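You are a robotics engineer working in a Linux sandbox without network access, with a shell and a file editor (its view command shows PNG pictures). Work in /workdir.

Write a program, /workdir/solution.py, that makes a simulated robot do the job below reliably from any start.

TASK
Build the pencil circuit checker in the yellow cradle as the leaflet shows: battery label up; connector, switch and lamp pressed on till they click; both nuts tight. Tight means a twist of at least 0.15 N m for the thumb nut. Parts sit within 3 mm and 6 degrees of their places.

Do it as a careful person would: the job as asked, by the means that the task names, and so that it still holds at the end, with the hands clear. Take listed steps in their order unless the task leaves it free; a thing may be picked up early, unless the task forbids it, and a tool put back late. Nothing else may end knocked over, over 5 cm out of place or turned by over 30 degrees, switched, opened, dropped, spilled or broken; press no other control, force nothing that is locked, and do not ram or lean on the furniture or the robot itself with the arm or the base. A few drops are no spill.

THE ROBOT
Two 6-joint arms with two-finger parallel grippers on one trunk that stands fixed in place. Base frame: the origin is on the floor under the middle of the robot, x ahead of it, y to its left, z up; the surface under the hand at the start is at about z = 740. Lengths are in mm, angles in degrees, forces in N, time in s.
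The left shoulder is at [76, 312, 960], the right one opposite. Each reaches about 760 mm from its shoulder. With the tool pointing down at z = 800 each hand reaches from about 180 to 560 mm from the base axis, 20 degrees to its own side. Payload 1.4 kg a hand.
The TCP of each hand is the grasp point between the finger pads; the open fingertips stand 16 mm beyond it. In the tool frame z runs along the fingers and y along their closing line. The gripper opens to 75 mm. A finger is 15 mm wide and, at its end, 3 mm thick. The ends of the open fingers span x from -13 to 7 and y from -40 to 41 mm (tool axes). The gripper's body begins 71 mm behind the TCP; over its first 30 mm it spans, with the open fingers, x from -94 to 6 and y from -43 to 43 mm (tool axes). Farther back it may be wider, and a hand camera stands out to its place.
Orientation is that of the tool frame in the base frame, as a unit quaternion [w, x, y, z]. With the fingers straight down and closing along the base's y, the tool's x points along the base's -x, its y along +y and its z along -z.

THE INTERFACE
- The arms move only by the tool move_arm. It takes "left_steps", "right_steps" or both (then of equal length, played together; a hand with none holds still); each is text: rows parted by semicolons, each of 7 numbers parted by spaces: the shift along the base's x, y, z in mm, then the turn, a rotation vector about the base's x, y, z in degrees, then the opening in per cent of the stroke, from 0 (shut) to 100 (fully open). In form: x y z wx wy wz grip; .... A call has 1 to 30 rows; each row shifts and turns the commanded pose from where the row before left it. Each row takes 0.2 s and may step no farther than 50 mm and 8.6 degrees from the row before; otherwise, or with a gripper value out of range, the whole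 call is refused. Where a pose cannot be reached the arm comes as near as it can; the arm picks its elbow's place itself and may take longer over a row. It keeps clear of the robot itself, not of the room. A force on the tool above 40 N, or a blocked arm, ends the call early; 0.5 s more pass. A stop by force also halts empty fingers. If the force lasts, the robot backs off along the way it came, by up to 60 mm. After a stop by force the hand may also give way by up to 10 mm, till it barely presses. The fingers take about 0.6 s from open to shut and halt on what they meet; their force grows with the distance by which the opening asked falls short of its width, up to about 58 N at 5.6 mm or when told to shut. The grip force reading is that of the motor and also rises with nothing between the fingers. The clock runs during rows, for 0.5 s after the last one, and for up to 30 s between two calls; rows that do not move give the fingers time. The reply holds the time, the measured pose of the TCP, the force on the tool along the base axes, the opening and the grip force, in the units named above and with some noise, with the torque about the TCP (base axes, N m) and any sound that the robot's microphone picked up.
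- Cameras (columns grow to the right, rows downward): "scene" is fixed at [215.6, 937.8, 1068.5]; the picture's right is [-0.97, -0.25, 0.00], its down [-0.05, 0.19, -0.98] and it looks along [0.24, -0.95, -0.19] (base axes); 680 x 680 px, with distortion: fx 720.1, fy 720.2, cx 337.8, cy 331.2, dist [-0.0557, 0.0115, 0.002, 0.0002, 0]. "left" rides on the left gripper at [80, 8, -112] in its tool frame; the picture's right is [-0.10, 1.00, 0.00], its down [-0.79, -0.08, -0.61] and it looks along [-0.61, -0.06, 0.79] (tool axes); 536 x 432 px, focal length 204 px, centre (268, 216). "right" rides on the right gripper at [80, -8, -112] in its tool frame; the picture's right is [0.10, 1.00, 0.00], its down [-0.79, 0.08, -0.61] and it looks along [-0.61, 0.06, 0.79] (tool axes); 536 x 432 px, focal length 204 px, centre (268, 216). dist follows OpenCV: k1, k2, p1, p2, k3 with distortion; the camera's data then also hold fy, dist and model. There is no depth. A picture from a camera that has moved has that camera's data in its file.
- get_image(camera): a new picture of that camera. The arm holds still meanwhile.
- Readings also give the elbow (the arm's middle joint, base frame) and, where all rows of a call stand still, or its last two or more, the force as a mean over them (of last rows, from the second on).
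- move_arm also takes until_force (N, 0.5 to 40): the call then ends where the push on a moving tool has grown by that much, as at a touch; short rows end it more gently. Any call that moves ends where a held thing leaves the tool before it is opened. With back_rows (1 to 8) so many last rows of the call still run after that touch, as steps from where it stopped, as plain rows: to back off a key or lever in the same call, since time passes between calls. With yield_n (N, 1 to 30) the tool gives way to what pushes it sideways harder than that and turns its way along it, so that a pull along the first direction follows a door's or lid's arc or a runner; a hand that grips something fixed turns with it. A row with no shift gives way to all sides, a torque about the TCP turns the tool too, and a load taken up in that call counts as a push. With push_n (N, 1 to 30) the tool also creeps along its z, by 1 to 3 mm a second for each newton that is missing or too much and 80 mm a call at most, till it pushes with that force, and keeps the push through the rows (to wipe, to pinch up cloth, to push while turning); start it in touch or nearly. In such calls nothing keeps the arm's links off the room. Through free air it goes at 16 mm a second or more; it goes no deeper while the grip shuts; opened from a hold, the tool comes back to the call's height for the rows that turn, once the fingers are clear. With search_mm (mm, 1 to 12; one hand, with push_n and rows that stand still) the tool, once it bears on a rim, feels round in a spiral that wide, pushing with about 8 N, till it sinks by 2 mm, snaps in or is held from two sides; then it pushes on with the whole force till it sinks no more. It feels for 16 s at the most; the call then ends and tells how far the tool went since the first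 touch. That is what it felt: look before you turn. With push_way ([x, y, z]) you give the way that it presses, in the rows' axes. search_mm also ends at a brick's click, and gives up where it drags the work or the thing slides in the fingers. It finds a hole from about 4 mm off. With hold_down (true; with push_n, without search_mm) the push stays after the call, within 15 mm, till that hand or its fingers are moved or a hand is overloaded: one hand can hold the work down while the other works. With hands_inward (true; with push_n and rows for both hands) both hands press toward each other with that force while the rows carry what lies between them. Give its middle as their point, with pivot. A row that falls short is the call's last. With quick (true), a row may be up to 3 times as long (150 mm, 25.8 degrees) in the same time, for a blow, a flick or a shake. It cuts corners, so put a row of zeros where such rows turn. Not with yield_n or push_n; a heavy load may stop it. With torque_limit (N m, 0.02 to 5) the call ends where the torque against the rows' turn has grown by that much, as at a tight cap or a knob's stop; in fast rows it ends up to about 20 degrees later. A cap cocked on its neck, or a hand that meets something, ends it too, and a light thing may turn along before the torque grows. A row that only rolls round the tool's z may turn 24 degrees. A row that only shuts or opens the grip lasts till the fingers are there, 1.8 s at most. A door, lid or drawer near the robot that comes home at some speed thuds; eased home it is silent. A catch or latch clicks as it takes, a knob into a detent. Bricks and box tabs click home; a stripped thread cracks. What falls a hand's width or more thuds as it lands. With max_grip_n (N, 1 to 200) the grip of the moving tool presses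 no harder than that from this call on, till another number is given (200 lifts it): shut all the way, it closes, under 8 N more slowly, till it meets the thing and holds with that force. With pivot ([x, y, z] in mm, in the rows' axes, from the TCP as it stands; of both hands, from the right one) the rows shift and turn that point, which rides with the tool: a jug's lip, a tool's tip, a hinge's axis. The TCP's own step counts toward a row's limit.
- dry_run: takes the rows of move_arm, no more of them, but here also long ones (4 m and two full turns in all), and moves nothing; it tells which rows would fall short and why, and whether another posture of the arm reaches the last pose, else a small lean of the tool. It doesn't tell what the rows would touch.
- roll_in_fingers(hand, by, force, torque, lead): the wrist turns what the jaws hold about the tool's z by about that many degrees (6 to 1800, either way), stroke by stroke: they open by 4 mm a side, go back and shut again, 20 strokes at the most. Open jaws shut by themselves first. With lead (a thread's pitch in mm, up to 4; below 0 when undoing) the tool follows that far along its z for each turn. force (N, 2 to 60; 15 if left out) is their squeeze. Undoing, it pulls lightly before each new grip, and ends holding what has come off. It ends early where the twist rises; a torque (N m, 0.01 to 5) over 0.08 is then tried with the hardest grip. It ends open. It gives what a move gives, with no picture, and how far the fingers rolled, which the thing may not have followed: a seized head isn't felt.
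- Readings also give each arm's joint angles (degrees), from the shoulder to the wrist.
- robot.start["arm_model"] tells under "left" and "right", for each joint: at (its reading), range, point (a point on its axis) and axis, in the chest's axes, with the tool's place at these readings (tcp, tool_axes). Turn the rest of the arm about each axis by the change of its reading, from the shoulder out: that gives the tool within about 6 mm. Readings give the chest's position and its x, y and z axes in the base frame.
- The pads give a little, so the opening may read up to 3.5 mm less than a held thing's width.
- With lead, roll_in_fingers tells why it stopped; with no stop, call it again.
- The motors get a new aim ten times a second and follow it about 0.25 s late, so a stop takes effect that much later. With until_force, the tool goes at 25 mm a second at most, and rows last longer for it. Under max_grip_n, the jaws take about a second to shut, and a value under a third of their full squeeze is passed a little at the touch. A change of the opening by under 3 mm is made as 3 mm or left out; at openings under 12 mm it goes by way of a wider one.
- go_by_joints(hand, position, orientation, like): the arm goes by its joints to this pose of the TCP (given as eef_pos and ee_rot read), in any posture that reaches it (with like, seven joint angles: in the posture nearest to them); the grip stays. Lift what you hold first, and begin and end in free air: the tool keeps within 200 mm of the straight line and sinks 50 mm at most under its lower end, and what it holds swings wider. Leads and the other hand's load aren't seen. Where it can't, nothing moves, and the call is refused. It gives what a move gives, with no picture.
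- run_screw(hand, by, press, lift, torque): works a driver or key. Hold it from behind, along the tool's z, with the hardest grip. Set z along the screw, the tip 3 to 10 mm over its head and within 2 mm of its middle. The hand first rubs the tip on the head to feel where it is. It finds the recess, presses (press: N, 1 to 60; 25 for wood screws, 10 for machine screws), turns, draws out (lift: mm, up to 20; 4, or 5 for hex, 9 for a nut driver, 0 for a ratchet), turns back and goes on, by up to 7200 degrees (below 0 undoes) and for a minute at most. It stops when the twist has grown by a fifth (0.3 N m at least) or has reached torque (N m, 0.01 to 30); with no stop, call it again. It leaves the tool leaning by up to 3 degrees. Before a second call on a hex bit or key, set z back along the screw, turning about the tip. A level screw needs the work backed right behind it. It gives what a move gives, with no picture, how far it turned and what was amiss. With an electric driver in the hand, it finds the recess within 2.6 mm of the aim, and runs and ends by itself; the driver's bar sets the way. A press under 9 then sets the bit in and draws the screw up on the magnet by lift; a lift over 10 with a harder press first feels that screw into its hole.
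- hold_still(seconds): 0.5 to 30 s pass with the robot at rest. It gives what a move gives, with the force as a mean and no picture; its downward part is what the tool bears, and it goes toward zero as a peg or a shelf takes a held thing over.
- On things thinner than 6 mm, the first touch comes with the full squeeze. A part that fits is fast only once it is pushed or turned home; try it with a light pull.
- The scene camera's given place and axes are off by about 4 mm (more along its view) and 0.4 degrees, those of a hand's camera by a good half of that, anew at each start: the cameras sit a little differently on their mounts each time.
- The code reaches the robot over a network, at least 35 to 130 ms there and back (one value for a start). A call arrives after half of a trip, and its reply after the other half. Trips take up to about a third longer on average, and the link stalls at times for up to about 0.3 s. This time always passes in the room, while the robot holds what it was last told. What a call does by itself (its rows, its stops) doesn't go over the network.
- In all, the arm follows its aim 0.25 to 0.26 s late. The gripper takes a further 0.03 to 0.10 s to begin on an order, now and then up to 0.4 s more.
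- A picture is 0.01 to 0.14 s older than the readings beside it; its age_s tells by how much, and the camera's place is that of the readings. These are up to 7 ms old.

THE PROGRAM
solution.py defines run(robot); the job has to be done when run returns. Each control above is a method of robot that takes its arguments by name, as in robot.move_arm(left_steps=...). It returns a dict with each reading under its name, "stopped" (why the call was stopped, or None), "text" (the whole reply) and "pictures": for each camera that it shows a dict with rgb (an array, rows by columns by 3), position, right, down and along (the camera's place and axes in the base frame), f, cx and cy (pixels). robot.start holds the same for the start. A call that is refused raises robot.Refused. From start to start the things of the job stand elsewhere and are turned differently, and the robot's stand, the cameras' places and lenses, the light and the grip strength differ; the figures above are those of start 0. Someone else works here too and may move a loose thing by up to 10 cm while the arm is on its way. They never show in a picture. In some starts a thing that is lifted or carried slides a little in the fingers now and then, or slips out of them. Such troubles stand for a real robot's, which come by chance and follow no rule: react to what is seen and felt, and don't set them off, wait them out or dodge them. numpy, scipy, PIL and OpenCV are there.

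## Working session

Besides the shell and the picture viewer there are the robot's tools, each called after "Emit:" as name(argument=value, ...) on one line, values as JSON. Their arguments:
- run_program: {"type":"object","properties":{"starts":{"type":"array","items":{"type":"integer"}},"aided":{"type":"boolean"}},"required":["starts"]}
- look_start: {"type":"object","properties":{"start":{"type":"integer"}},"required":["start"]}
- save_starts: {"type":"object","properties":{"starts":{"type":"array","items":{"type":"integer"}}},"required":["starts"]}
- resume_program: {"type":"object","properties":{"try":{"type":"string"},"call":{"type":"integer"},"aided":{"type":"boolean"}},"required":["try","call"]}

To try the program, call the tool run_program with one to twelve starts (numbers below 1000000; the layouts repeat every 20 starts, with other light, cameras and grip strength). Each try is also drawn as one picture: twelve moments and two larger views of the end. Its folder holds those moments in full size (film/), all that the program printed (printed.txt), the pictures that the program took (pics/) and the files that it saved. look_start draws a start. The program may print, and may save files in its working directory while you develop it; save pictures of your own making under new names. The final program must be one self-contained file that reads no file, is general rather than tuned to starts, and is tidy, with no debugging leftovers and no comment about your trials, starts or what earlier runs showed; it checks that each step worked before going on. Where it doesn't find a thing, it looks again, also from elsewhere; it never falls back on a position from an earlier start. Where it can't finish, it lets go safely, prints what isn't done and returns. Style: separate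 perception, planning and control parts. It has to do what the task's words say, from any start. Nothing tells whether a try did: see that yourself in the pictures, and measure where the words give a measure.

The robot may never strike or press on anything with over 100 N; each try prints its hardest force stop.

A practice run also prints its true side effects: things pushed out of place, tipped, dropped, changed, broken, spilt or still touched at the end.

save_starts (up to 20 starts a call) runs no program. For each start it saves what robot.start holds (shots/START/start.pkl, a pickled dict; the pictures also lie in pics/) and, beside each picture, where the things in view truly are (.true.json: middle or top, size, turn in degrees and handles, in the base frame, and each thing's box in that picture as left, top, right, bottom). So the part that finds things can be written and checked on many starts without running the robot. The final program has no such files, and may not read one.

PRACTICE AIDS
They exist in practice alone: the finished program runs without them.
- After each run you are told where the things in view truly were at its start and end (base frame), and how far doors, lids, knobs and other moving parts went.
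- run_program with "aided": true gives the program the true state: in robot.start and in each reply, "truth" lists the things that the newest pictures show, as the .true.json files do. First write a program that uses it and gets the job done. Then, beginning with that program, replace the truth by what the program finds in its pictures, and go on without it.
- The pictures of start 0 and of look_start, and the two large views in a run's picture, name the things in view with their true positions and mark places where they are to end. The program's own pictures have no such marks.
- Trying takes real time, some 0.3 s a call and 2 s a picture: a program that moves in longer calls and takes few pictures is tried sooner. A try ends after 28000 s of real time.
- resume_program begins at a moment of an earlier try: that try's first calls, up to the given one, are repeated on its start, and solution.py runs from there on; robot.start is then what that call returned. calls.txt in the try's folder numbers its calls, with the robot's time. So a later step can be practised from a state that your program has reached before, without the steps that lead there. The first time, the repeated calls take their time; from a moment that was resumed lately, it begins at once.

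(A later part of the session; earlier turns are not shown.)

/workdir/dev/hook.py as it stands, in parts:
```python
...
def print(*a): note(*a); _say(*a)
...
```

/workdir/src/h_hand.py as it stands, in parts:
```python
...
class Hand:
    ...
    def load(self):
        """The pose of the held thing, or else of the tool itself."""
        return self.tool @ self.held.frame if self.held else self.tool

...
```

```bash
cd /workdir && cat src/h_hand.py src/f_arm.py
```

```text
# ======================================================================================
# Control: one hand
# ======================================================================================

TRAVEL_LEVEL = 58.0
JOINT_STIFFNESS = np.radians([150, 350, 300, 20, 14, 10]) * 1000     # N mm per degree
JOINT_SLACK = np.array([0.7, 0, 0, 0, 1.0, 1.0])                     # play and friction that no weight takes up
ROW_GRAIN = np.repeat([0.1, 0.01], 3)                                # the robot rounds its rows to this
STILL = np.zeros(6)


class Trouble(Exception):
    """A step did not go as it should."""


class Slip(Trouble):
    """A thing has left the fingers."""


class Snag(Trouble):
    """A thing that is lowered has come to rest short of its place."""


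class Hand:
    """Moves one arm in terms of the true pose of its tool, which it keeps track of.

    tool: the true pose.  reading: the pose that the motors tell, in the base frame.
    aim: the reading that the arm would settle at if nothing held it back.
    held: the thing in the fingers, in the tool's frame.
    clicked: whether a click has been heard since this was last cleared.
    failures: poses at which something has gone wrong.
    """

    def __init__(self, robot, side):
        self.robot, self.side = robot, side
        self.kinematics = Kinematics(robot.start, side)
        self.calibration = Calibration(self.kinematics, pose((0, 0, TABLE_LEVEL - TABLE_IN_BASE)))
        self.mount = nominal_mount(side)
        self.angles = np.zeros(6)
        self.held, self.touching, self.parked, self.clicked = None, False, False, False
        self.partner, self.failures = None, []
        self._read(robot.start)
        self.aim, self.asked_opening = self.reading, self.opening

    def _listen(self, reply):
        self.clicked |= any(sound in str(reply.get("heard")) for sound in ("snap", "click"))

    def _read(self, reply):
        self.reply = reply
        self.opening = reply[self.side + "_gripper_width"]
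        self.grip_force = reply[self.side + "_grip_force"]
        self.torque = np.array(reply[self.side + "_ft_torque"])
        self._listen(reply)
        turn = Rotation.from_quat(np.roll(reply[self.side + "_ee_rot"], -1)).as_matrix()
        self.reading = pose(reply[self.side + "_eef_pos"], turn)
        angles = self.kinematics.solve(self.reading)
        self.calibration.stir(angles - self.angles)
        self.angles, self.tool = angles, self.calibration.true_pose(angles)

    @property
    def shoulder(self):
        return apply(self.calibration.base, self.kinematics.points[0])

    @property
    def gripping(self):
        return self.opening > self.asked_opening + 2.5

    @property
    def load(self):
        """The pose of the held thing, or else of the tool itself."""
        return self.tool @ self.held.frame if self.held else self.tool

    def spans(self, width):
        """Whether the opening is that of a firm grip on something so wide."""
        return -3.8 < self.opening - width < 1.5

    def spare(self, tools):
        return self.calibration.spare(tools)

    def placing(self, frame):
        """The tool's pose that gives the held thing, or else the tool itself, that pose."""
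        return frame @ inv(self.held.frame) if self.held else frame

    def photograph(self):
        reply = self.robot.get_image(camera=self.side)
        self._listen(reply)
        return reply["pictures"][self.side]

    def look(self):
        """A view from the hand's camera, which also tells where the tool truly is."""
        view = View(self.photograph())
        view.camera = self.tool @ self.mount
        register(view)
        if view.registered:
            self.tool = view.camera @ inv(self.mount)
            if not self.touching:
                self.calibration.learn(self.angles, self.tool)
        view.screens = gripper_bodies(self.tool, self.opening)
        return view

    def send(self, steps, openings=None, touching=False, heed=1.0, **options):
        """Runs rows of steps in the base frame and tells whether a torque limit ended them.

        heed: the share of what a free arm ends off its aim that is taken to last, not to be chance.
        """
        steps = np.diff(np.round(np.cumsum([STILL, *steps], axis=0) / ROW_GRAIN), axis=0) * ROW_GRAIN
        openings = np.clip(np.broadcast_to(self.asked_opening if openings is None else openings, len(steps)),
                           0, FULL_OPENING)
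        rows = [" ".join(f"{value:.2f}" for value in (*step, 100 * opening / FULL_OPENING))
                for step, opening in zip(steps, openings)]
        for first in range(0, len(rows), 30):
            try:
                self._read(self.robot.move_arm(**{self.side + "_steps": "; ".join(rows[first:first + 30])}, **options))
            except self.robot.Refused as refusal:
                self.aim = self.reading
                raise Trouble(f"a move was refused: {refusal}") from refusal
            stopped = self.reply["stopped"] or next((key for key in self.reply if "out of reach" in key), None)
            if stopped:
                break
        aim = self.reading if stopped else functools.reduce(moved, steps, self.aim)
        self.aim = aim if touching else moved(aim, heed * step_between(aim, self.reading))
        self.asked_opening, self.touching = openings[-1], touching
        if stopped and not any(word in stopped for word in ("torque", "twist")):
            raise (Slip if "left the tool" in stopped else Trouble)(stopped)
        return bool(stopped)

    def steps_through(self, postures, pace, turn=8.4):
        """The rows that lead through sets of joint angles."""
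        postures = list(postures)
        if self.kinematics.spare(postures[-1]) < -5:
            raise Trouble("the arm does not reach")
        readings = [self.aim] + [self.kinematics.chain(angles)[0] for angles in postures]
        steps = []
        for before, after in zip(readings, readings[1:]):
            step = step_between(before, after)
            count = int(max(norm(step[:3]) / pace, norm(step[3:]) / turn)) + 1
            steps += [step / count] * count
        return steps

    def move(self, *tools, pace=8.0, turn=8.4, **options):
        """Goes through poses near by.  The robot also stops where a thing that was let go stays behind."""
        try:
            return self.send(self.steps_through(map(self.calibration.solve, tools), pace, turn) + [STILL], **options)
        except Slip:
            if self.held or self.gripping:
                raise
            return self.move(tools[-1], pace=pace, turn=turn, **options)

    def approach(self, target, heed=1.0):
        """Comes down to a pose near by with a dying sway, which leaves the joints in the middle of their slack."""
        angles = self.calibration.solve(target)
        above = self.calibration.solve(raised(target, 8)) - angles
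        heights, sways = (1, 1, 1, 1, 0.8, 0.6, 0.4, 0.2, 0, 0), (1, -0.75, 0.6, -0.48, 0.38, -0.3, 0.22, -0.1, 0, 0)
        self.send(self.steps_through(angles + np.outer(heights, above) + np.outer(sways, JOINT_SLACK), 20), heed=heed)

    def tap(self, target):
        """Dips below a pose and back, just far enough to overcome the friction in the joints."""
        depth = (norm((target[:3, 3] - self.shoulder)[:2]) / 280) ** 2
        self.move(raised(target, -depth), raised(target, -depth), target, touching=True)

    def travel(self, target, opening=None):
        """Sends the other hand out of the way and goes to a pose."""
        self.partner.park()
        self.parked = False
        self._fly(target, opening)

    def park(self):
        if not self.parked:
            self._fly(self.calibration.base @ pointing_down((260, 430 if self.side == "left" else -430, 960)), None)
            self.parked = True

    def _fly(self, target, opening):
        """Goes up, across and down to a pose, and sets the opening once it is up."""
        swing = self.calibration.solve(target) - self.angles
        way = target[:3, 3] - self.tool[:3, 3]
        outline = np.vstack([GRIPPER_CORNERS, corners_of([self.held.body] if self.held else gripper_bodies(pose(), 75))])
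        count = int(max(norm(way) / 30, np.abs(swing).max() / 5.5)) + 2
        path = []
        for share in (1 - np.cos(np.linspace(0, np.pi, count))) / 2:
            turn = self.calibration.true_pose(self.angles + share * swing)[:3, :3]
            waypoint = pose(self.tool[:3, 3] + share * way, turn)
            path.append(raised(waypoint, max(0.0, TRAVEL_LEVEL - apply(waypoint, outline)[:, 2].min())))
        rise = path[0][2, 3] - self.tool[2, 3]
        ascent = [raised(self.tool, height) for height in (2, 6, 14, 26, 40) if height < rise] + path[:int(rise > 10)]
        descent = path[-1:] * int(path[-1][2, 3] > target[2, 3] + 5) + [target, target]
        steps = self.steps_through(map(self.calibration.solve, ascent + path + descent), pace=48.0)
        openings = np.full(len(steps), self.asked_opening if opening is None else opening)
        openings[:len(ascent)] = self.asked_opening
        self.send(steps, openings)

    def set_opening(self, opening, pace=FULL_OPENING, **options):
        count = max(1, int(abs(opening - self.asked_opening) / pace))
        openings = np.r_[np.linspace(self.asked_opening, opening, count + 1)[1:], opening]
        self.send([STILL] * (count + 1), openings, self.touching, **options)

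    def release(self, opening):
        """Opens the fingers, and farther if they still squeeze something."""
        self.held = None
        for wider in (opening, opening + 4, opening + 8):
            with contextlib.suppress(Slip):
                self.set_opening(wider)
                if self.grip_force < 3 or self.opening < wider - 1:
                    return

    def lean(self, target, force):
        """Winds up the soft joints so that the tool, held at a pose, pushes with a force."""
        angles = self.calibration.solve(target)
        reading, points, axes = self.kinematics.chain(angles)
        tips = apply(reading, (0, 0, FINGER_TIP - 3))
        windup = np.cross(axes, tips - points) @ force / JOINT_STIFFNESS
        self.send(self.steps_through([angles + windup], 5.0) + [STILL] * 2, touching=True)

# ======================================================================================
# Planning: the arm's kinematics, calibrated as it goes
# ======================================================================================


class Kinematics:
    """The arm as its motors tell it, in the base frame."""

    def __init__(self, start, side):
        model = {key: np.array(value, float) for key, value in start["arm_model"][side].items()}
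        moving = np.linalg.norm(model["axis"], axis=1) > 0.5
        self.limits = model["range"][moving]
        self.points, self.axes = model["point"][moving] + start["chest position"], unit(model["axis"][moving])
        self.home = pose(model["tcp"] + start["chest position"], model["tool_axes"].T)
        self.home, self.points, self.axes = self.chain(-model["at"][moving])
        self.axes, self.home[:3, :3] = self.axes.round(), self.home[:3, :3].round()
        self.points[:, 1] = self.points[0, 1]
        self.points[4:] = self.points[5, 0], self.points[0, 1], self.points[4, 2]
        self.wrist = apply(inv(self.home), self.points[5])
        upper, fore = np.diff(self.points[1:4], axis=0)
        self.stretched = np.degrees(np.arctan2(upper[0], upper[2]) - np.arctan2(fore[0], fore[2]))

    def chain(self, angles):
        """The tool's pose, with a point on each joint's axis and the axes."""
        frame, points, axes = np.eye(4), [], []
        for point, axis, angle in zip(self.points, self.axes, angles):
            points.append(apply(frame, point))
            axes.append(frame[:3, :3] @ axis)
            turn = rot(axis * angle)
            frame = frame @ pose(point - turn @ point, turn)
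        return frame @ self.home, np.array(points), np.array(axes)

    def solve(self, tool):
        """The joint angles for one tool pose or an array of them."""
        wrist = tool[..., :3, :3] @ self.wrist + tool[..., :3, 3] - self.points[0]
        heading = np.arctan2(wrist[..., 1], wrist[..., 0])
        x, y, up = np.moveaxis(tool[..., :3, :3] @ self.home[:3, :3].T, (-2, -1), (0, 1))
        ahead, across = np.cos(heading) * x + np.sin(heading) * y, np.cos(heading) * y - np.sin(heading) * x
        sense = self.axes[4, 0]
        pitch, roll = np.arctan2(sense * ahead[1], sense * up[1]), np.arctan2(sense * across[0], -sense * across[2])
        foot, upper, fore, short = (complex(link[2], link[0]) for link in np.diff(self.points[:5], axis=0))
        span = wrist[..., 2] + 1j * np.hypot(wrist[..., 0], wrist[..., 1]) - foot - short * np.exp(1j * pitch)
        bend = np.arccos(np.clip((abs(span) ** 2 - abs(upper) ** 2 - abs(fore) ** 2) / (2 * abs(upper * fore)), -1, 1))
        elbow = bend + np.radians(self.stretched)
        shoulder = np.angle(span / (upper + fore * np.exp(1j * elbow)))
        return wrap(np.degrees(np.stack([heading * self.axes[0, 2], shoulder, elbow, pitch - shoulder - elbow,
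                                         np.arccos(np.clip(across[1], -1, 1)), roll], axis=-1)))

    def spare(self, angles):
        """The degrees left before a joint's limit or the arm's full stretch."""
        to_limits = np.minimum(angles - self.limits[:, 0], self.limits[:, 1] - angles).min(-1)
        return np.minimum(to_limits, (angles[..., 2] - self.stretched - 20) / 2)


class Calibration:
    """A Kalman filter for how the tool's true pose on the mat follows from the joint readings."""

    BASE, TOOL, OFFSET, SAG, PLAY = (slice(6 * i, 6 * i + 6) for i in range(5))
    SPREAD = np.r_[40, 40, 6, 1, 1, 1.5, 1, 1, 1, 0.5, 0.5, 0.5, [2.5] * 6, [0.8] * 6, [0.18] * 6]
    BOARD_SLIDE = np.array([10, 10, 0, 0, 0, 1.5])

    def __init__(self, kinematics, base):
        self.kinematics, self.origin = kinematics, base
        self.state, self.variance = np.zeros(30), np.diag(self.SPREAD ** 2)

    @property
    def base(self):
        return self.origin @ pose(*np.split(self.state[self.BASE], 2))

    @property
    def stand(self):
        """The base frame without its tilt and height, which partly make up for other errors."""
        x, y, _ = apply(self.base, (0, 0, TABLE_IN_BASE))
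        return pose((x, y, TABLE_LEVEL - TABLE_IN_BASE), (0, 0, yaw_of(self.base)))

    @property
    def tip(self):
        return pose(*np.split(self.state[self.TOOL], 2))

    def _load(self, angles):
        """The moment of the arm's weight about each joint, on a scale of about one."""
        _, points, axes = self.kinematics.chain(angles)
        masses = np.triu(np.tile([0, 0, 1.0, 0.6, 0, 1.0], (6, 1)), 1)
        levers = masses @ points - masses.sum(1)[:, None] * points
        return (levers[:, 0] * axes[:, 1] - levers[:, 1] * axes[:, 0]) / 500

    def _errors(self, angles):
        return self.state[self.OFFSET] + self.state[self.PLAY] + self.state[self.SAG] * self._load(angles)

    def true_pose(self, angles):
        return self.base @ self.kinematics.chain(angles + self._errors(angles))[0] @ self.tip

    def solve(self, tool):
        """The joint readings at which the tool truly has that pose."""
        angles = self.kinematics.solve(inv(self.base) @ tool @ inv(self.tip))
        return angles - self._errors(angles - self._errors(angles))

    def spare(self, tools):
        angles = self.kinematics.solve(inv(self.base) @ tools @ inv(self.tip))
        return np.minimum(self.kinematics.spare(angles), self.kinematics.spare(angles - self.state[self.OFFSET]))

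    def stir(self, travel):
        """Forgets the play of the joints as far as they have turned."""
        keep = np.ones(30)
        keep[self.PLAY] = np.exp(-0.05 - np.abs(travel) / 2)
        self.state *= keep
        self.variance = self.variance * np.outer(keep, keep) + np.diag((1 - keep ** 2) * self.SPREAD ** 2)

    def learn(self, angles, seen):
        """Takes in a sighting of the tool; one that is far off means that the board has slid."""
        base, tool = self.base, self.true_pose(angles)
        _, points, axes = self.kinematics.chain(angles + self._errors(angles))

        def turning(about, through):
            return np.c_[np.radians(np.cross(about, tool[:3, 3] - through)), about].T

        def freed(frame):
            return np.c_[np.r_[frame[:3, :3], np.zeros((3, 3))], turning(frame[:3, :3].T, frame[:3, 3])]

        joints = turning(axes @ base[:3, :3].T, apply(base, points))
        slopes = np.c_[freed(base), freed(tool), joints, joints * self._load(angles), joints]
        noise, miss = np.diag(np.repeat([0.15, 0.08], 3) ** 2), step_between(tool, seen)
        if norm(miss[:2]) > 5 + 3 * np.sqrt(np.trace(slopes[:2] @ self.variance @ slopes[:2].T)):
            self.variance[self.BASE, self.BASE] += np.diag(self.BOARD_SLIDE ** 2)
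        gain = self.variance @ slopes.T @ np.linalg.inv(slopes @ self.variance @ slopes.T + noise)
        self.state += gain @ miss
        kept = np.eye(30) - gain @ slopes
        self.variance = kept @ self.variance @ kept.T + gain @ noise @ gain.T
```

```bash
cd /workdir && cat src/e_find.py
```

```text
# ======================================================================================
# Perception: finding the parts
# ======================================================================================

# How often, in per cent, a surface of each colour (rows) is classed as each colour (columns).
# Grey surfaces are bare metal, holes and whatever else may look like anything.
CONFUSION = np.array([[92, 4, 1, 0.3, 0.3, 0.3, 1, 1],
                      [11, 62, 2, 2, 0.5, 4, 3, 16],
                      [4, 4, 71, 1, 0.3, 0.3, 2, 17],
                      [1, 3, 3, 86, 0.3, 0.3, 6, 1],
                      [4, 3, 0.5, 0.3, 91, 0.3, 0.3, 0.5],
                      [3, 4, 1, 1, 0.3, 82, 8, 0.5],
                      [7, 6, 4, 0.5, 0.3, 2, 75, 5],
                      [12.5] * 8])
LIKELIHOOD = np.log(np.float32(CONFUSION))
CONTRAST = (CONFUSION[:, None] / 100 * (LIKELIHOOD[:, None] - LIKELIHOOD)).sum(2)
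CONTRAST[GREY] = 0

SLIDING = np.diag([3.0, 3, 0, 0, 0, 12])[:, [0, 1, 5]]
TUMBLING = np.diag([3.0, 3, 3, 12, 12, 12])
SURE_MERIT = 1.45
LEANING_DOUBT = 0.12    # the support by which a leaning pose has to beat a level one
JOLTS = np.vstack([4.5 * np.eye(6)[:2], -4.5 * np.eye(6)[:2], np.outer((30, -30, 90, -90, 180), np.eye(6)[5])])

# colouring and support: how far the pictures' colours and edges bear the thing out, from 0 to about 1.
Fit = collections.namedtuple("Fit", "score colouring support thing")


def pixel_grid(view, thing, most):
    """At most about so many pixels, as columns and rows, over where a thing would show."""
    outline = view.project(apply(thing.frame, thing.kind.corners))
    low, high = np.clip([outline.min(0), outline.max(0) + 1], 0, view.rgb.shape[1::-1]).astype(int)
    stride = int(np.sqrt(np.prod(high - low) / most)) + 1
    return np.arange(low[0], high[0], stride), np.arange(low[1], high[1], stride), stride


def weigh(thing, views, bodies):
    """How much likelier the views are with the thing among the bodies, and how much if it were there."""
    gain = due = 0.0
    for view in views:
        columns, rows, stride = pixel_grid(view, thing, 120 * thing.kind.radius)
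        if len(columns) and len(rows):
            colours, depths = paint(view, [thing.body], columns, rows)
            others, behind = paint(view, bodies, columns, rows)
            shown = (depths < behind + 1) & ~view.covered[np.ix_(rows, columns)]
            seen = view.colours[np.ix_(rows, columns)]
            gain += stride ** 2 * (LIKELIHOOD[colours, seen] - LIKELIHOOD[others, seen])[shown].sum()
            due += stride ** 2 * CONTRAST[colours, others][shown].sum()
    return gain, due


def cradle_shift(view):
    """The whole squares of the grid by which the cradle shows off its place, or None if it does not show."""
    def weight(shift):
        return weigh(Thing(CRADLE, pose(shift)), [view], [(BOARD, pose(shift))])

    best = np.zeros(3)
    for squares in (range(-10, 11, 5), range(-3, 4)):
        best = max((best + GRID_PITCH * np.array([x, y, 0]) for x in squares for y in squares), key=weight)
    gain, due = weight(best)
    return best if gain > 0.6 * due > 0 else None


def patches(view, mask, size):
    """The pixels of each patch of a mask that may be a thing of that radius on or beside the board."""
    count, labels = cv2.connectedComponents(cv2.dilate(np.uint8(mask), np.ones((5, 5))))
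    all_pixels = np.argwhere(mask)[:, ::-1]
    for label in range(1, count):
        pixels = all_pixels[labels[mask] == label]
        middle = view.on_plane(pixels, 8).mean(0)
        area = len(pixels) * ((middle - view.eye) @ view.camera[:3, 2] / view.focal) ** 2
        if len(pixels) > 12 and 2 * size < area < 120 * size and np.all(np.abs(middle[:2]) < MAT_HALF + 110):
            yield pixels


def pencil_poses(points, level):
    """Poses of a pencil along the straightest run of the points, flush with either end of it."""
    angles = np.radians(np.arange(180))
    offsets = points[:, :2] @ [np.cos(angles), np.sin(angles)]
    on_line = max((np.abs(offsets - offset) < 4.5 for offset in offsets[::len(points) // 12]),
                  key=lambda near: near.sum(0).max())
    points = points[on_line[:, on_line.sum(0).argmax()]]
    middle = points.mean(0)
    way = np.linalg.svd(points - middle, full_matrices=False)[2][0]
    first, last = np.quantile((points - middle) @ way, (0.005, 0.995))
    if last - first < 45:
        return []
    return [PENCIL.resting(middle + along * way, rot((0, 0, np.degrees(np.arctan2(way[1], way[0])) + flip)), level)
            for along in (first + 83, last - 83) for flip in (0, 180)]


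def lying_poses(kind, view, pixels, ledge):
    """The poses, at rest on the ground or on a ledge, in which a thing shows its telltale colour at the pixels."""
    middle = pixels.mean(0, keepdims=True)
    levels = {support_level(view.on_plane(middle, 8)[0] * scale) for scale in (0.92, 1.12)}
    levels |= {ledge} if 3 < ledge < 46 else set()
    if kind is PENCIL:
        return [frame for level in levels | {PENCIL_REST_LEVEL}
                for frame in pencil_poses(view.on_plane(pixels, level + 4), level)]
    frames = [kind.resting((0, 0), turn, level) for turn in kind.lies for level in levels]
    marks = [apply(frame, kind.mark) for frame in frames]
    return [shifted(frame, view.on_plane(middle, mark[2])[0] - mark) for frame, mark in zip(frames, marks)]


def assorted(things, first):
    """The first so many of the things, and of the others the first two of each kind, way up and level."""
    counts = collections.Counter()
    for rank, thing in enumerate(things):
        sort = thing.kind, *np.round(thing.frame[2] / (1, 1, 1, 4))
        counts[sort] += 1
        if rank < first or counts[sort] <= 2:
            yield thing


def guess_things(view, kinds, bodies, leaning):
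    """For each patch of colour that the bodies leave unexplained, a rating and what it might be."""
    height, width = view.colours.shape
    expected, behind = paint(view, bodies, np.arange(width), np.arange(height))
    gains = (LIKELIHOOD[:, view.colours] - LIKELIHOOD[expected, view.colours]) * ~view.covered
    gains = np.ascontiguousarray(np.pad(gains, ((0, 0), (0, 40), (0, 40))))

    def slide(thing):
        columns, rows, stride = pixel_grid(view, thing, 50 * thing.kind.radius)
        colours, depths = paint(view, [thing.body], columns, rows)
        row, column = np.nonzero(depths < behind[np.ix_(rows, columns)] + 15)
        cells = np.ravel_multi_index((colours[row, column], rows[row], columns[column]), gains.shape)
        shift = np.zeros(2, int)
        for steps in (range(-9, 10, 3), range(-2, 3)):
            shifts = shift + np.array(list(itertools.product(steps, steps)))
            gain = gains.take(cells[:, None] + shifts @ (1, gains.shape[2]), mode="wrap").sum(0)
            shift = shifts[gain.argmax()]
        place = view.on_plane(view.project(thing.place)[None] + shift, thing.place[2])[0]
        return gain.max() * stride ** 2, Thing(thing.kind, pose(place, thing.frame[:3, :3]))

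    guesses = []
    for kind in kinds:
        known = cv2.dilate(np.uint8((expected == kind.telltale) | (expected == GREY)), np.ones((3, 3))) > 0
        sheen = (kind.telltale == BLACK) & (view.colours == GREY) & np.isin(expected, (GREEN, YELLOW))
        mask = np.uint8(((view.colours == kind.telltale) | sheen) & ~known & ~view.covered)
        mask = cv2.morphologyEx(mask, cv2.MORPH_OPEN, np.ones((3, 3))) > 0
        for pixels in patches(view, mask, kind.radius):
            backdrop = view.eye[2] + view.rays(pixels)[:, 2] * np.minimum(behind[pixels[:, 1], pixels[:, 0]], 2000)
            ledge = round(np.quantile(backdrop, 0.8)) if leaning else 0
            tried = [slide(Thing(kind, frame)) for frame in lying_poses(kind, view, pixels, ledge)]
            tried.sort(key=lambda guess: -guess[0])
            if tried and tried[0][0] > 60:
                likely = (thing for gain, thing in tried if gain > 0.8 * tried[0][0])
                guesses.append((tried[0][0], list(assorted(likely, 8))[:18]))
    return guesses


def best_views(thing, views, most):
    """The nearest of the views in which the gripper leaves most of the thing to be seen."""
    def worth(view):
        pixels = view.project(apply(thing.frame, thing.kind.solids[0].points[::5]))
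        column, row = pixels[view.inside(pixels)].astype(int).T
        return (np.sum(~view.covered[row, column]) / len(pixels)) ** 2 / norm(thing.place - view.eye)

    return sorted(filter(worth, views), key=worth)[-most:]


def refine(thing, views, bodies, freedom=SLIDING, **options):
    """The thing fitted to the edges in the views, and the share of its edges that they bear out."""
    sights = [(view, view.screens + bodies) for view in views]
    frame, support = fit_edges(sights, thing.kind.solids, thing.frame, freedom, **options)
    return Thing(thing.kind, frame), support


def refine_held(thing, view, bodies, axes):
    """A thing fitted as it may have slid and turned between fingers with these axes."""
    freedom = np.zeros((6, 5))
    freedom[:3, 0], freedom[:3, 1], freedom[3:, 2:] = (0, 0, 2), 0.5 * axes[:, 1], axes * (0.5, 2, 1)
    seen, support = refine(thing, [view], bodies, freedom)
    others = [refine(Thing(thing.kind, raised(thing.frame, height)), [view], bodies, freedom)
              for height in (3, -3) if support < 0.45]
    return max([(seen, support + 0.15)] + others, key=lambda fit: fit[1])[0]


def lengthwise(thing, views, bodies):
    """A pencil slid along itself to where it fits best, as its edges hardly tell that; any other thing as it is."""
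    if thing.kind is not PENCIL:
        return thing
    tried = [Thing(PENCIL, thing.frame @ pose((shift, 0, 0))) for shift in (0, -4, 4, -8, 8, -12, 12, -17, 17)]
    return max(tried, key=lambda pencil: weigh(pencil, views, bodies)[0])


def flush(pencil, view, bodies):
    """A pencil slid a little along itself, till its blunt end is where the view shows it."""
    def weight(shift):
        stub = Kind("stub", [turned([(shift - 86, 4.05), (-70, 4.05)], WOOD, axis=0, sides=6)], WOOD)
        return weigh(Thing(stub, pencil.frame), [view], bodies)[0] - 5 * abs(shift)

    return Thing(PENCIL, pencil.frame @ pose((max(np.arange(-4, 4.5, 0.5), key=weight), 0, 0)))


def rated(thing, views, bodies, leaning=False):
    """The fit of a thing to the views, level or leaning."""
    if leaning:
        thing, support = refine(thing, views, bodies, TUMBLING, reaches=(7, 6, 5, 4, 3, 2, 1.5))
        support -= LEANING_DOUBT
    else:
        thing, support = refine(lengthwise(thing, views, bodies), views, bodies)
    gain, due = weigh(thing, views, bodies)
    return Fit(gain * (0.25 + support), gain / (due + 100), support, thing)


def polished(fit, views, bodies):
    """The best fit near one, as its edges may have caught on the wrong ones."""
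    for _ in range(2):
        if fit.support > 0.52 or fit.colouring < 0.4 or fit.thing.kind is PENCIL:
            break
        others = [rated(Thing(fit.thing.kind, moved(fit.thing.frame, jolt)), views, bodies) for jolt in JOLTS]
        best = max(others, key=lambda other: other.score)
        if best.score < 1.03 * fit.score:
            break
        fit = best
    return fit


def find_things(views, kinds, bodies, leaning=False, hints=()):
    """The things of these kinds that the views show beside the bodies, with their merit, best first.

    leaning: whether to reckon with things that lie askew on others.
    hints: things that may be there.
    """
    guesses = [guess for view in views for guess in guess_things(view, kinds, bodies, leaning)]
    guesses = [[hint] for hint in hints] + [things for _, things in sorted(guesses, key=lambda guess: -guess[0])]
    found = []
    while guesses:
        leader = guesses[0][0]
        known, sights = bodies + [thing.body for _, thing in found], best_views(leader, views, 3)
        gain, due = weigh(leader, sights, known)
        if gain < (-0.2 if leaning else 0.2) * due + 30:
            del guesses[0]
            continue
        rivals = [thing for things in guesses for thing in things
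                  if thing.kind.telltale == leader.kind.telltale and norm(things[0].place - leader.place) < 24]
        guesses = [things for things in guesses if things[0] not in rivals]
        rivals.sort(key=lambda thing: (thing not in hints, -weigh(thing, sights, known)[0]))
        fits = [rated(thing, sights, known) for thing in list(assorted(rivals, 4))[:8]]
        fits.sort(key=lambda fit: -fit.score)
        fits[0] = polished(fits[0], sights, known)
        fits += [rated(fit.thing, sights, known, leaning) for fit in fits[:5] if leaning]
        _, colouring, support, thing = max(fits, key=lambda fit: fit.score)
        astray = np.clip((np.abs(thing.place[:2]) - MAT_HALF).max() / 150, 0, 0.3)
        if colouring > (0.4 if leaning else 0.5) and support > 0.2:
            found.append((min(colouring, 1.0) + support - astray, thing))
    return sorted(found, key=lambda entry: -entry[0])
```

```bash
cd /workdir && cat src/g_plan.py
```

```text
# ======================================================================================
# Planning: which hand takes a part, how, and where to
# ======================================================================================

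Grip = collections.namedtuple("Grip", "tool width cost")    # tool: the tool's pose in the part's frame
Transfer = collections.namedtuple("Transfer", "hand grip opening source destination final")

GAPS = (13.0, 9.0, 5.0)     # by which the open fingers may be wider than a part
PAD_GIVE = 1.0
REGRIP_COST = 25.0
LIGHT_PUSH, FIRM_PUSH = 5.0, 27.5
SIGHTLINE = np.array([-0.3, 0, 0.954])      # from a hand's camera past its fingers, in the tool's frame
PENCIL_ROOM = [box((55, 122), (-34, 34), (0, 30), WOOD, spacing=3)]


class Step:
    """A part's place on its seat, which is the cradle or a part in it, and its way there.

    entry: how far above its place the part is free of the cradle.
    rest: where, from its place, it gets to without a push or a turn.
    push: the most newtons with which it is pushed from there.
    fast: whether the part has clicked home or been screwed tight.
    """

    def __init__(self, name, kind, seat, place, yaw, entry, rest=(0, 0, 0), push=0.0):
        self.name, self.part, self.seat, self.place = name, Thing(kind, pose()), seat, pose(place, (0, 0, yaw))
        self.entry, self.rest, self.push, self.fast = entry, np.array(rest, float), push, False

    @property
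    def goal(self):
        return self.seat.frame @ self.place

    def admits(self, frame):
        """Whether a part in that pose is in its place, or on its way there from where it comes to rest."""
        kind, goal = self.part.kind, self.goal
        miss = step_between(goal, kind.nearest_twin(frame, goal))
        off = miss[:3] - np.clip(miss[:3], 0, self.rest * (kind is not PENCIL))
        askew = miss[3:] * (kind is not PENCIL, 1, kind is not NUT)
        return norm(off[:2]) < 2.5 and abs(off[2]) < 2.5 and norm(askew) < 6

    def ways(self):
        """For each way round in which the part may go in, poses that it passes, last one first."""
        start = shifted(self.goal, self.rest)
        if self.part.kind is NUT:
            return [[start @ pose(turn=(0, 0, yaw))] for yaw in range(0, 90, 15)]
        return [[self.goal, start]]


def leaflet(cradle):
    """The steps in their order.  The connector's place is where it touches the battery's terminals."""
    near, far = STUDS_X
    battery = Step("battery", BATTERY, cradle, (-2.6, 0, 13.7), 0, 9)
    return [battery,
            Step("connector", CONNECTOR, battery.part, (32.2, 0, 0.4), 0, 16, (2.8, 0, 0), LIGHT_PUSH),
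            Step("right pencil", PENCIL, cradle, (29.6, -NOTCH_Y, 19), 0, 6.5, (2.4, 0, 0), LIGHT_PUSH),
            Step("left pencil", PENCIL, cradle, (29.6, NOTCH_Y, 19), 0, 6.5, (2.4, 0, 0), LIGHT_PUSH),
            Step("far clamp bar", BAR, cradle, (far, 0, 27), 90, 19.5),
            Step("near clamp bar", BAR, cradle, (near, 0, 27), 90, 19.5),
            Step("near thumb nut", NUT, cradle, (near, 0, 40.3), 0, 10.7, (0, 0, 7)),
            Step("far thumb nut", NUT, cradle, (far, 0, 40.3), 0, 10.7, (0, 0, 7)),
            Step("switch", SWITCH, cradle, (SOCKET_X, 15, 20.3), 90, 8, (0, 0, 7), FIRM_PUSH),
            Step("lamp", LAMP, cradle, (SOCKET_X, -15, 20.3), 90, 8, (0, 0, 7), FIRM_PUSH)]


def likeliest_shift(place, snags):
    """How far beside its place, as that is seen, to lower a thing that has caught at these spots."""
    shifts = np.array([(x, y, 0) for x in range(-10, 11) for y in range(-10, 11)]) / 5
    odds = np.exp(-np.linalg.norm(shifts, axis=1) ** 1.5)
    for snag in snags:
        odds *= 1 - 0.7 * np.exp(-np.sum((place + shifts - snag)[:, :2] ** 2, axis=1) / 0.7)
    return shifts[odds.argmax()]


@functools.cache
def grips_for(kind):
    grips = []
    for axis, sign, handle in itertools.product(kind.jaws, (1, -1), kind.handles):
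        if axis == 0 and handle:
            continue
        jaw, extent = np.eye(3)[axis], kind.corners[:, axis]
        middle = jaw * (extent.min() + extent.max()) / 2 + (handle, 0, 0)
        for angle, depth in itertools.product(np.arange(0, 360, 7.5), (3, 1.5, 0, -2)):
            along = rot(jaw * angle) @ np.roll(jaw, 1)
            turn = np.c_[np.cross(sign * jaw, along), sign * jaw, along]
            grips.append(Grip(pose(middle + (depth - FINGER_TIP) * along, turn), np.ptp(extent),
                              0.45 * (3 - depth) ** 2 + 0.1 * abs(handle)))
    return grips


def bounds_of(bodies):
    pieces = [(solid, frame) for solids, frame in bodies for solid in solids]
    corners = [apply(frame, solid.corners) for solid, frame in pieces]
    return pieces, np.array([points.min(0) for points in corners]), np.array([points.max(0) for points in corners])


class Obstacles:
    def __init__(self, bodies):
        self.pieces, self.lows, self.highs = bounds_of(bodies)

    def clearance(self, bodies, enough):
        """The least distance of the bodies from the obstacles, up to what is enough."""
        pieces, lows, highs = bounds_of(bodies)
        gaps = np.maximum(lows[:, None] - self.highs, self.lows - highs[:, None]).max(2)
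        for i, j in np.argwhere(gaps < enough):
            if gaps[i, j] < enough and enough > 0:
                (solid, frame), (other, other_frame) = pieces[i], self.pieces[j]
                between = inv(other_frame) @ frame
                gap = min(other.distance(apply(between, solid.points)).min(),
                          solid.distance(apply(inv(between), other.points)).min())
                enough = min(enough, max(gap, gaps[i, j]))
        return enough

    def gripper_clearance(self, tool, opening):
        """The room that the fingertips have; the rest of the gripper counts as 4 mm larger."""
        *fingers, palm = gripper_bodies(tool, opening)
        room = self.clearance([(solids[2:], frame) for solids, frame in fingers] + [palm, (CAMERA_BODY, tool)], 9) - 4
        return self.clearance([(solids[:2], frame) for solids, frame in fingers], room)

    def crowding(self, frames, grip, gap):
        """A cost for how close a grip comes to the obstacles at these poses, and when opened at the first."""
        room = self.gripper_clearance(frames[0] @ grip.tool, grip.width + gap)
        for frame in frames:
            if room > 0.2:
                room = min(room, self.gripper_clearance(frame @ grip.tool, grip.width - PAD_GIVE))
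        return 16 / (room + 1) - 16 / 6 if room > 0.2 else np.inf


class Planner:
    def __init__(self, hands, bench):
        self.hands, self.bench = hands, bench

    def awkwardness(self, tools, floors):
        """For each hand, how awkward it is to have the tool at these poses; inf where it cannot be."""
        costs = np.full((len(self.hands), *tools.shape[:-2]), np.inf, np.float32)
        free = tools[..., 2, 2] < -0.55
        margins = 1.2 + 0.06 * np.linalg.norm(GRIPPER_CORNERS[:, ::2] - (0, FINGER_TIP), axis=1) - 0.36
        lowest = (tools[free][:, 2, :3] @ GRIPPER_CORNERS.T - margins).min(1) + tools[free][:, 2, 3]
        free[free] = lowest > np.broadcast_to(floors, free.shape)[free]
        tools = tools[free]
        lifted = pose((0, 0, 45)) @ tools
        lean = np.degrees(np.arccos(np.minimum(-tools[:, 2, 2], 1)))
        for hand, cost in zip(self.hands, costs):
            spare = np.minimum(hand.spare(tools), hand.spare(lifted))
            away = np.linalg.norm(tools[:, :2, 3] - hand.shoulder[:2], axis=1)
            cost[free] = np.where(spare > 3, 40 / np.maximum(spare, 1) + lean / 10 + (lean / 18) ** 2 + away / 150, np.inf)
        return costs

    def holds(self, kind, frames):
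        """The awkwardness of each hand's each grip on a part at each of these poses: [pose, hand, grip]."""
        tools = np.array([grip.tool for grip in grips_for(kind)])
        return np.array([self.awkwardness(frame @ tools, support_level(frame[:3, 3])) for frame in frames])

    def misgiving(self, hand, tool, place):
        """A cost for a pose that is close to the robot's body, or hides a place behind it, or has failed before."""
        eye, place = apply(inv(self.bench.base), [(tool @ hand.mount)[:3, 3], place])
        sightline = np.min([solid.distance(np.linspace(eye, place, 12)) for solid in TORSO], axis=0)
        failures = sum(norm(np.delete(step_between(tool, failed), 2)) < 20 for failed in hand.failures)
        return 20 * (sightline.min() < 12) + max(0.0, 65 - sightline[0]) / 2 + 12 * failures

    def choose(self, thing, ways, costs, final):
        """The best transfer that touches nothing, given the costs of the ways of putting the thing down."""
        grips, sources = grips_for(thing.kind), [thing.frame @ twin for twin in thing.kind.twins]
        picks = self.holds(thing.kind, sources) + [grip.cost for grip in grips]
        beside_board = [(BOARD, pose())] if support_level(thing.place) < 0 else []
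        obstacles = Obstacles(self.bench.obstacles(thing) + beside_board)

        @functools.cache
        def taking(source, grip):
            return min((obstacles.crowding([sources[source]], grips[grip], gap) + (GAPS[0] - gap) / 2, gap)
                       for gap in GAPS)

        @functools.cache
        def putting(way, grip):
            return obstacles.crowding(ways[way], grips[grip], GAPS[-1] - 2)

        options = [(picks[source, side, grip] + costs[way, side, grip], source, way, side, grip)
                   for source, side, grip in np.argwhere(np.isfinite(picks + costs.min(0)))
                   for way in np.argsort(costs[:, side, grip])[:12]]
        best, least = None, np.inf
        for cost, source, way, side, index in sorted(options):
            if cost >= least - 0.2:
                break
            hand, grip, ends = self.hands[side], grips[index], (sources[source], ways[way][0])
            extra, gap = taking(source, index)
            if cost + extra < least:
                cost += putting(way, index) + sum(self.misgiving(hand, end @ grip.tool, end[:3, 3]) for end in ends)
            if cost + extra < least - 0.2:
                best, least = Transfer(hand, grip, grip.width + gap, *ends, final), cost + extra
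        note('  plan', thing.kind.name, final, '%.1f' % least, best and (best.hand.side, 'open %.0f/%.0f' % (best.opening, best.grip.width), best.grip.tool[:3, 3], 'pick z,x', (best.source @ best.grip.tool)[:3, 2], (best.source @ best.grip.tool)[:3, 0], 'put', best.destination[:3, 3], best.destination[2, :3], (best.destination @ best.grip.tool)[:3, 2], (best.destination @ best.grip.tool)[:3, 0]))  #D
        return best

    def goal_costs(self, step):
        """The awkwardness of each grip at its worst over the step's movement."""
        return np.array([self.holds(step.part.kind, way).max(0) for way in step.ways()])

    def straight_in(self, thing, step):
        return self.choose(thing, step.ways(), self.goal_costs(step), True)

    def free_places(self, thing):
        """A few open places on the mat: near the thing, and where both hands reach."""
        places = np.array(list(itertools.product(range(-130, 111, 20), range(-290, 291, 20))), float)
        _, lows, highs = bounds_of(self.bench.obstacles(thing) + [(PENCIL_ROOM, self.bench.cradle.frame)])
        outside = np.maximum(lows[:, :2] - places[:, None], places[:, None] - highs[:, :2]).clip(0)
        room = np.minimum(np.linalg.norm(outside, axis=2).min(1), (MAT_HALF - np.abs(places)).min(1) + 15)
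        reaches = np.array([np.linalg.norm(places - hand.shoulder[:2], axis=1) for hand in self.hands])
        merit = np.minimum(room - min(thing.kind.radius, 40), 45) - 0.1 * abs(reaches.min(0) - 380)
        near, shared = 0.04 * np.linalg.norm(places - thing.place[:2], axis=1), 0.25 * reaches.max(0).clip(480)
        for drawback in (near, shared, near, shared):
            place = places[(merit - drawback).argmax()]
            merit[np.linalg.norm(places - place, axis=1) < 70] = -np.inf
            yield place

    def stations(self, thing):
        """Poses in which the thing could be laid down, each with the poses from which it would settle there."""
        kind, stations = thing.kind, []
        leans = [rot(angle * way) for way in np.eye(3) for angle in (-22.5, -15, 15, 22.5)]
        is_plug = kind in PLUGS
        for place, turn in itertools.product(self.free_places(thing), kind.lies):
            if not (is_plug and turn[2, 2] > 0.9):
                turns = [turn] + [turn @ lean for lean in leans if not is_plug and (turn @ lean)[2] @ turn[2] < 0.99]
                stations.append([kind.resting(place, leaning, 0.0) for leaning in turns])
        for rest in self.bench.rests:
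            if is_plug and rest.kind is PLUG_REST:
                slot = raised(rest.frame, PLUG_REST_LEVEL)
                frames = [slot @ pose(turn=lean) @ pose((0, 0, 12)) for lean in [np.eye(3)] + leans[:8]]
                stations.append([raised(frame, PLUG_REST_LEVEL - apply(frame, kind.solids[0].corners)[:, 2].min())
                                 for frame in frames])
        others = Obstacles([body for body in self.bench.obstacles(thing) if body[0] is not PLUG_REST.solids])
        return [frames for frames in stations if others.clearance([(kind.solids[:1], frames[0])], 5) >= 5]

    def by_way_of_mat(self, thing, step):
        """A transfer to where the thing can be taken anew, in as few stages as may be."""
        kind, stations = thing.kind, self.stations(thing)
        picks = np.array([self.holds(kind, [frames[0] @ twin for twin in kind.twins]).min(0) for frames in stations])
        picks += [grip.cost for grip in grips_for(kind)]
        destinations = [frame for frames in stations for frame in frames]
        station = np.repeat(np.arange(len(stations)), [len(frames) for frames in stations])
        leans = np.array([kind.angle_between(frame, frames[0]) for frames in stations for frame in frames])
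        puts = self.holds(kind, destinations) + np.float32(leans[:, None, None] / 3)
        onward, goals, obstacles = self.goal_costs(step), step.ways(), Obstacles(self.bench.obstacles(thing))
        for way, side, index in np.argwhere(np.isfinite(onward)):
            goal, grip = goals[way][0], grips_for(kind)[index]
            onward[way, side, index] += (obstacles.crowding(goals[way], grip, GAPS[-1] - 2)
                                         + self.misgiving(self.hands[side], goal @ grip.tool, goal[:3, 3]))
        onward = onward.min(0)
        for _ in range(3):
            costs = puts + (picks + onward).min((1, 2))[station, None, None] + REGRIP_COST
            onward = np.minimum(onward, costs.min(0))
        return self.choose(thing, [[frame] for frame in destinations], costs, False)

    def refuge(self, hand):
        """A pose in which a hand can lay down what it holds, or None."""
        thing = Thing(hand.held.kind, hand.load)
        grip, obstacles = Grip(inv(hand.held.frame), hand.opening + PAD_GIVE, 0), Obstacles(self.bench.obstacles())
        frames = np.array([station[0] @ twin for station in self.stations(thing) for twin in thing.kind.twins])
        costs = self.awkwardness(frames.reshape(-1, 4, 4) @ grip.tool, 0.0)[self.hands.index(hand)]
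        for frame in frames[np.argsort(costs)[:np.isfinite(costs).sum()]]:
            if obstacles.crowding([frame], grip, GAPS[-1]) + self.misgiving(hand, frame @ grip.tool, frame[:3, 3]) < 8:
                return frame
        return None

    @staticmethod
    def lookout(hand, back, height):
        """A pose so far before and above the cradle, or as near to that as the hand easily gets."""
        ahead = max(CRADLE_MIDDLE[0] - back, hand.calibration.base[0, 3] + 290)
        tool = pointing_down((ahead, 0, height), -hand.shoulder[1] / 15, 5)
        homeward = unit((hand.shoulder - tool[:3, 3]) * (1, 1, 0))
        nearer = (shifted(tool, distance * homeward) for distance in range(0, 200, 10))
        return next((other for other in nearer if hand.spare(other) > 5), tool)

    def vantage(self, place, distance, swing=0, hands=None):
        """A hand and a pose from which it sees a place beside its fingers, from that far or farther, or None."""
        obstacles, options = Obstacles(self.bench.obstacles()), []
        for hand, turn, pitch in itertools.product(hands or self.hands, range(-90, 91, 15), range(-20, 41, 10)):
            outward = place - hand.shoulder
            tool = pointing_down((0, 0, 0), np.degrees(np.arctan2(outward[1], outward[0])) / 2 + turn, pitch)
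            cost = abs(turn - swing) + abs(pitch - 10) + norm(outward[:2]) / 4 + 30 * hand.parked
            for farther in (0, 20, 50):
                tool = shifted(tool, place - apply(tool, hand.mount[:3, 3] + (distance + farther) * SIGHTLINE))
                if hand.spare(tool) > 4 and tool[2, 3] > 60:
                    options.append((cost + farther, hand, tool))
        for _, hand, tool in sorted(options, key=lambda option: option[0]):
            bodies = gripper_bodies(tool, FULL_OPENING) + [(CAMERA_BODY, tool)]
            if obstacles.clearance(bodies, 15) >= 15 and self.misgiving(hand, tool, place) < 2:
                return hand, tool
        return None

    def release_opening(self, hand):
        """The widest of a few openings at which a hand's fingers touch nothing."""
        obstacles = Obstacles(self.bench.obstacles())
        roomy = (gap for gap in GAPS if obstacles.gripper_clearance(hand.tool, hand.opening + gap) > 1)
        return hand.opening + next(roomy, GAPS[-1])

    def pinch(self, place):
        """A hand and its pose for closing along the cradle with the fingertips at a place, or None."""
        options = []
        for hand, yaw, pitch in itertools.product(self.hands, (90, -90), range(-30, 31, 5)):
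            tool = raised(pointing_down(place, yaw, pitch) @ pose((0, 0, -FINGER_TIP)), abs(pitch) / 10)
            spare = min(hand.spare(tool), hand.spare(raised(tool, 45)))
            if spare > 3:
                cost = abs(pitch) / 2 + 40 / spare + 3 * hand.parked + self.misgiving(hand, tool, place)
                options.append((cost, hand, tool))
        return min(options, key=lambda option: option[0])[1:] if options else None

    def strokes(self, nut):
        """The hand, its first pose about a nut and the angle of the longest easy clockwise stroke, or None."""
        obstacles = Obstacles(self.bench.obstacles(nut))
        yaws, options = np.arange(200, -201, -5), []
        for pitch in range(0, 46, 5):
            grips = np.array([pointing_down((0, 0, 0), yaw, pitch) for yaw in yaws])
            grips = grips @ pose((0, 0, 3 - pitch / 20 - FINGER_TIP))
            tools = pose(nut.place) @ grips
            clear = np.array([obstacles.gripper_clearance(tool, 32) > 1.5 for tool in tools])
            for hand in self.hands:
                good = clear & (hand.spare(tools) > 4) & (hand.spare(pose((0, 0, 25)) @ tools) > 2)
                good[good] = [self.misgiving(hand, tool, nut.place) < 8 for tool in tools[good]]
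                for first, end in np.flatnonzero(np.diff(np.r_[False, good, False])).reshape(-1, 2):
                    excess = max(0, end - first - 19) // 2 if pitch else 0
                    sweep = yaws[first + excess] - yaws[end - excess - 1]
                    options += [(sweep - 0.6 * pitch, hand, grips[first + excess], sweep)] * int(sweep >= 30)
        return max(options, key=lambda option: option[0])[1:] if options else None
```

```bash
cd /workdir && ls shots | tr '\n' ' '; python3 - <<'E'
import json,glob
for s in range(20):
    out={}
    for f in glob.glob(f'shots/{s}/pics/*.true.json'):
        d=json.load(open(f))
        things=d if isinstance(d,list) else d.get('things',d)
        for t in things:
            n=t.get('name')
            if 'switch' in n or 'lamp' in n or 'rest' in n or 'stand' in n:
                out[n]=(t.get('middle') or t.get('top'), t.get('size'))
    print(s,out)
E
cat dev/t11.py; cat dev/press.py
```

```text
0 1 10 11 12 13 14 15 16 17 18 19 2 3 4 5 6 7 8 9 0 {'clamp bar': (None, [62.0, 14.0, 9.0]), 'plug-in switch': (None, [20.0, 16.0, 26.0]), 'plug-in lamp': (None, [20.0, 16.0, 31.0])}
1 {'clamp bar': (None, [62.0, 14.0, 9.0]), 'plug-in switch': (None, [20.0, 16.0, 26.0]), 'plug-in lamp': (None, [20.0, 16.0, 31.0])}
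2 {'clamp bar': (None, [62.0, 14.0, 9.0]), 'plug-in switch': (None, [20.0, 16.0, 26.0]), 'plug-in lamp': (None, [20.0, 16.0, 31.0])}
3 {'clamp bar': (None, [62.0, 14.0, 9.0]), 'plug-in switch': (None, [20.0, 16.0, 26.0]), 'plug-in lamp': (None, [20.0, 16.0, 31.0])}
4 {'clamp bar': (None, [62.0, 14.0, 9.0]), 'plug-in switch': (None, [20.0, 16.0, 26.0]), 'plug-in lamp': (None, [20.0, 16.0, 31.0])}
5 {'clamp bar': (None, [62.0, 14.0, 9.0]), 'plug-in switch': (None, [20.0, 16.0, 26.0]), 'plug-in lamp': (None, [20.0, 16.0, 31.0])}
6 {'clamp bar': (None, [62.0, 14.0, 9.0]), 'plug-in switch': (None, [20.0, 16.0, 26.0]), 'plug-in lamp': (None, [20.0, 16.0, 31.0])}
7 {'clamp bar': (None, [62.0, 14.0, 9.0]), 'plug-in switch': (None, [20.0, 16.0, 26.0]), 'plug-in lamp': (None, [20.0, 16.0, 31.0])}
8 {'clamp bar': (None, [62.0, 14.0, 9.0]), 'plug-in switch': (None, [20.0, 16.0, 26.0]), 'plug-in lamp': (None, [20.0, 16.0, 31.0])}
9 {'clamp bar': (None, [62.0, 14.0, 9.0]), 'plug-in switch': (None, [20.0, 16.0, 26.0]), 'plug-in lamp': (None, [20.0, 16.0, 31.0])}
10 {'clamp bar': (None, [62.0, 14.0, 9.0]), 'plug-in switch': (None, [20.0, 16.0, 26.0]), 'plug-in lamp': (None, [20.0, 16.0, 31.0])}
11 {'clamp bar': (None, [62.0, 14.0, 9.0]), 'plug-in switch': (None, [20.0, 16.0, 26.0]), 'plug-in lamp': (None, [20.0, 16.0, 31.0])}
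12 {'clamp bar': (None, [62.0, 14.0, 9.0]), 'plug-in switch': (None, [20.0, 16.0, 26.0]), 'plug-in lamp': (None, [20.0, 16.0, 31.0])}
13 {'clamp bar': (None, [62.0, 14.0, 9.0]), 'plug-in switch': (None, [20.0, 16.0, 26.0]), 'plug-in lamp': (None, [20.0, 16.0, 31.0])}
14 {'clamp bar': (None, [62.0, 14.0, 9.0]), 'plug-in switch': (None, [20.0, 16.0, 26.0]), 'plug-in lamp': (None, [20.0, 16.0, 31.0])}
15 {'clamp bar': (None, [62.0, 14.0, 9.0]), 'plug-in switch': (None, [20.0, 16.0, 26.0]), 'plug-in lamp': (None, [20.0, 16.0, 31.0])}
16 {'clamp bar': (None, [62.0, 14.0, 9.0]), 'plug-in switch': (None, [20.0, 16.0, 26.0]), 'plug-in lamp': (None, [20.0, 16.0, 31.0])}
17 {'clamp bar': (None, [62.0, 14.0, 9.0]), 'plug-in switch': (None, [20.0, 16.0, 26.0]), 'plug-in lamp': (None, [20.0, 16.0, 31.0])}
18 {'clamp bar': (None, [62.0, 14.0, 9.0]), 'plug-in switch': (None, [20.0, 16.0, 26.0]), 'plug-in lamp': (None, [20.0, 16.0, 31.0])}
19 {'clamp bar': (None, [62.0, 14.0, 9.0]), 'plug-in switch': (None, [20.0, 16.0, 26.0]), 'plug-in lamp': (None, [20.0, 16.0, 31.0])}
# survey finder test on the first views of full runs: t10.py run starts...
exec(open('/workdir/dev/lib.py').read())
cv2.setNumThreads(1); note=lambda *a:None
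run=int(sys.argv[1])
for s in map(int,sys.argv[2:]):
    n1=int(open(rundir(run,s)+'/trace.txt').read().split('STEP battery')[1].split('#')[1].split()[0])
    vs=list(views(run,s,only=range(n1)).values()); b=board_of(s); B=Bench(); B.base=pose(-b)
    t0=time.time(); f=find_things(vs,list(KIT)+[PLUG_REST,PENCIL_REST],B.scenery()); t1=time.time()
    tr=true_things(list({(t['name'],tuple(t['centre'])):t for v in vs for t in v.e['truth']}.values()),b); good=[]; odd=[]
    for m,t in f:
        e=[(norm(fr[:3,3]-t.place),t.kind.angle_between(fr,t.frame)*(k not in (NUT,PENCIL)),i) for i,(k,fr) in enumerate(tr) if k is t.kind]
        if e and min(e)[0]<2.5 and min(e)[1]<5 and t.frame[2,2]>.9: good.append('%s%.2f'%(t.kind.name[:2],m)); tr.pop(min(e)[2])
        elif t.kind in (PLUG_REST,PENCIL_REST): odd.append("R")
        elif m>.9: odd.append('?%s %.2f %s %s'%(t.kind.name,m,t.place.round(),t.frame[2,:3]))
    print(s,'%.0fs'%(t1-t0),' '.join(good[-3:]),*odd,'missed',[(k.name,fr[:3,3].tolist()) for k,fr in tr])
import re,sys,glob
run=int(sys.argv[1])
num=lambda s:[float(x) for x in re.findall(r'-?\d+\.?\d*(?:e-?\d+)?',s)]
for d in sorted(glob.glob(f'/workdir/runs/{run:03d}_*')):
    cur='';out=[];heard='';reg='';seat=None
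    for l in open(d+'/trace.txt'):
        if l.startswith('STEP'): cur=l
        if 'switch' not in cur and 'lamp' not in cur: continue
        if ' F [' in l: heard='*' if 'snap' in l else ''
        if ' look ' in l: reg='?' if 'NOT' in l else ''
        if l.startswith('   seat'): seat=num(l)
        if l.startswith('   press'):
            v=num(l)
            if v[0]==2.5: out.append([cur[5:8]+' seat %.1f,%.1f at %.1f,%.1f:'%(seat[0],seat[1]-seat[3]*1.536,-v[1],-v[2])])
            out[-1].append('%.1f%s%s'%(-v[3],heard,reg))
    for seq in out: print(d[-3:],*seq)
```

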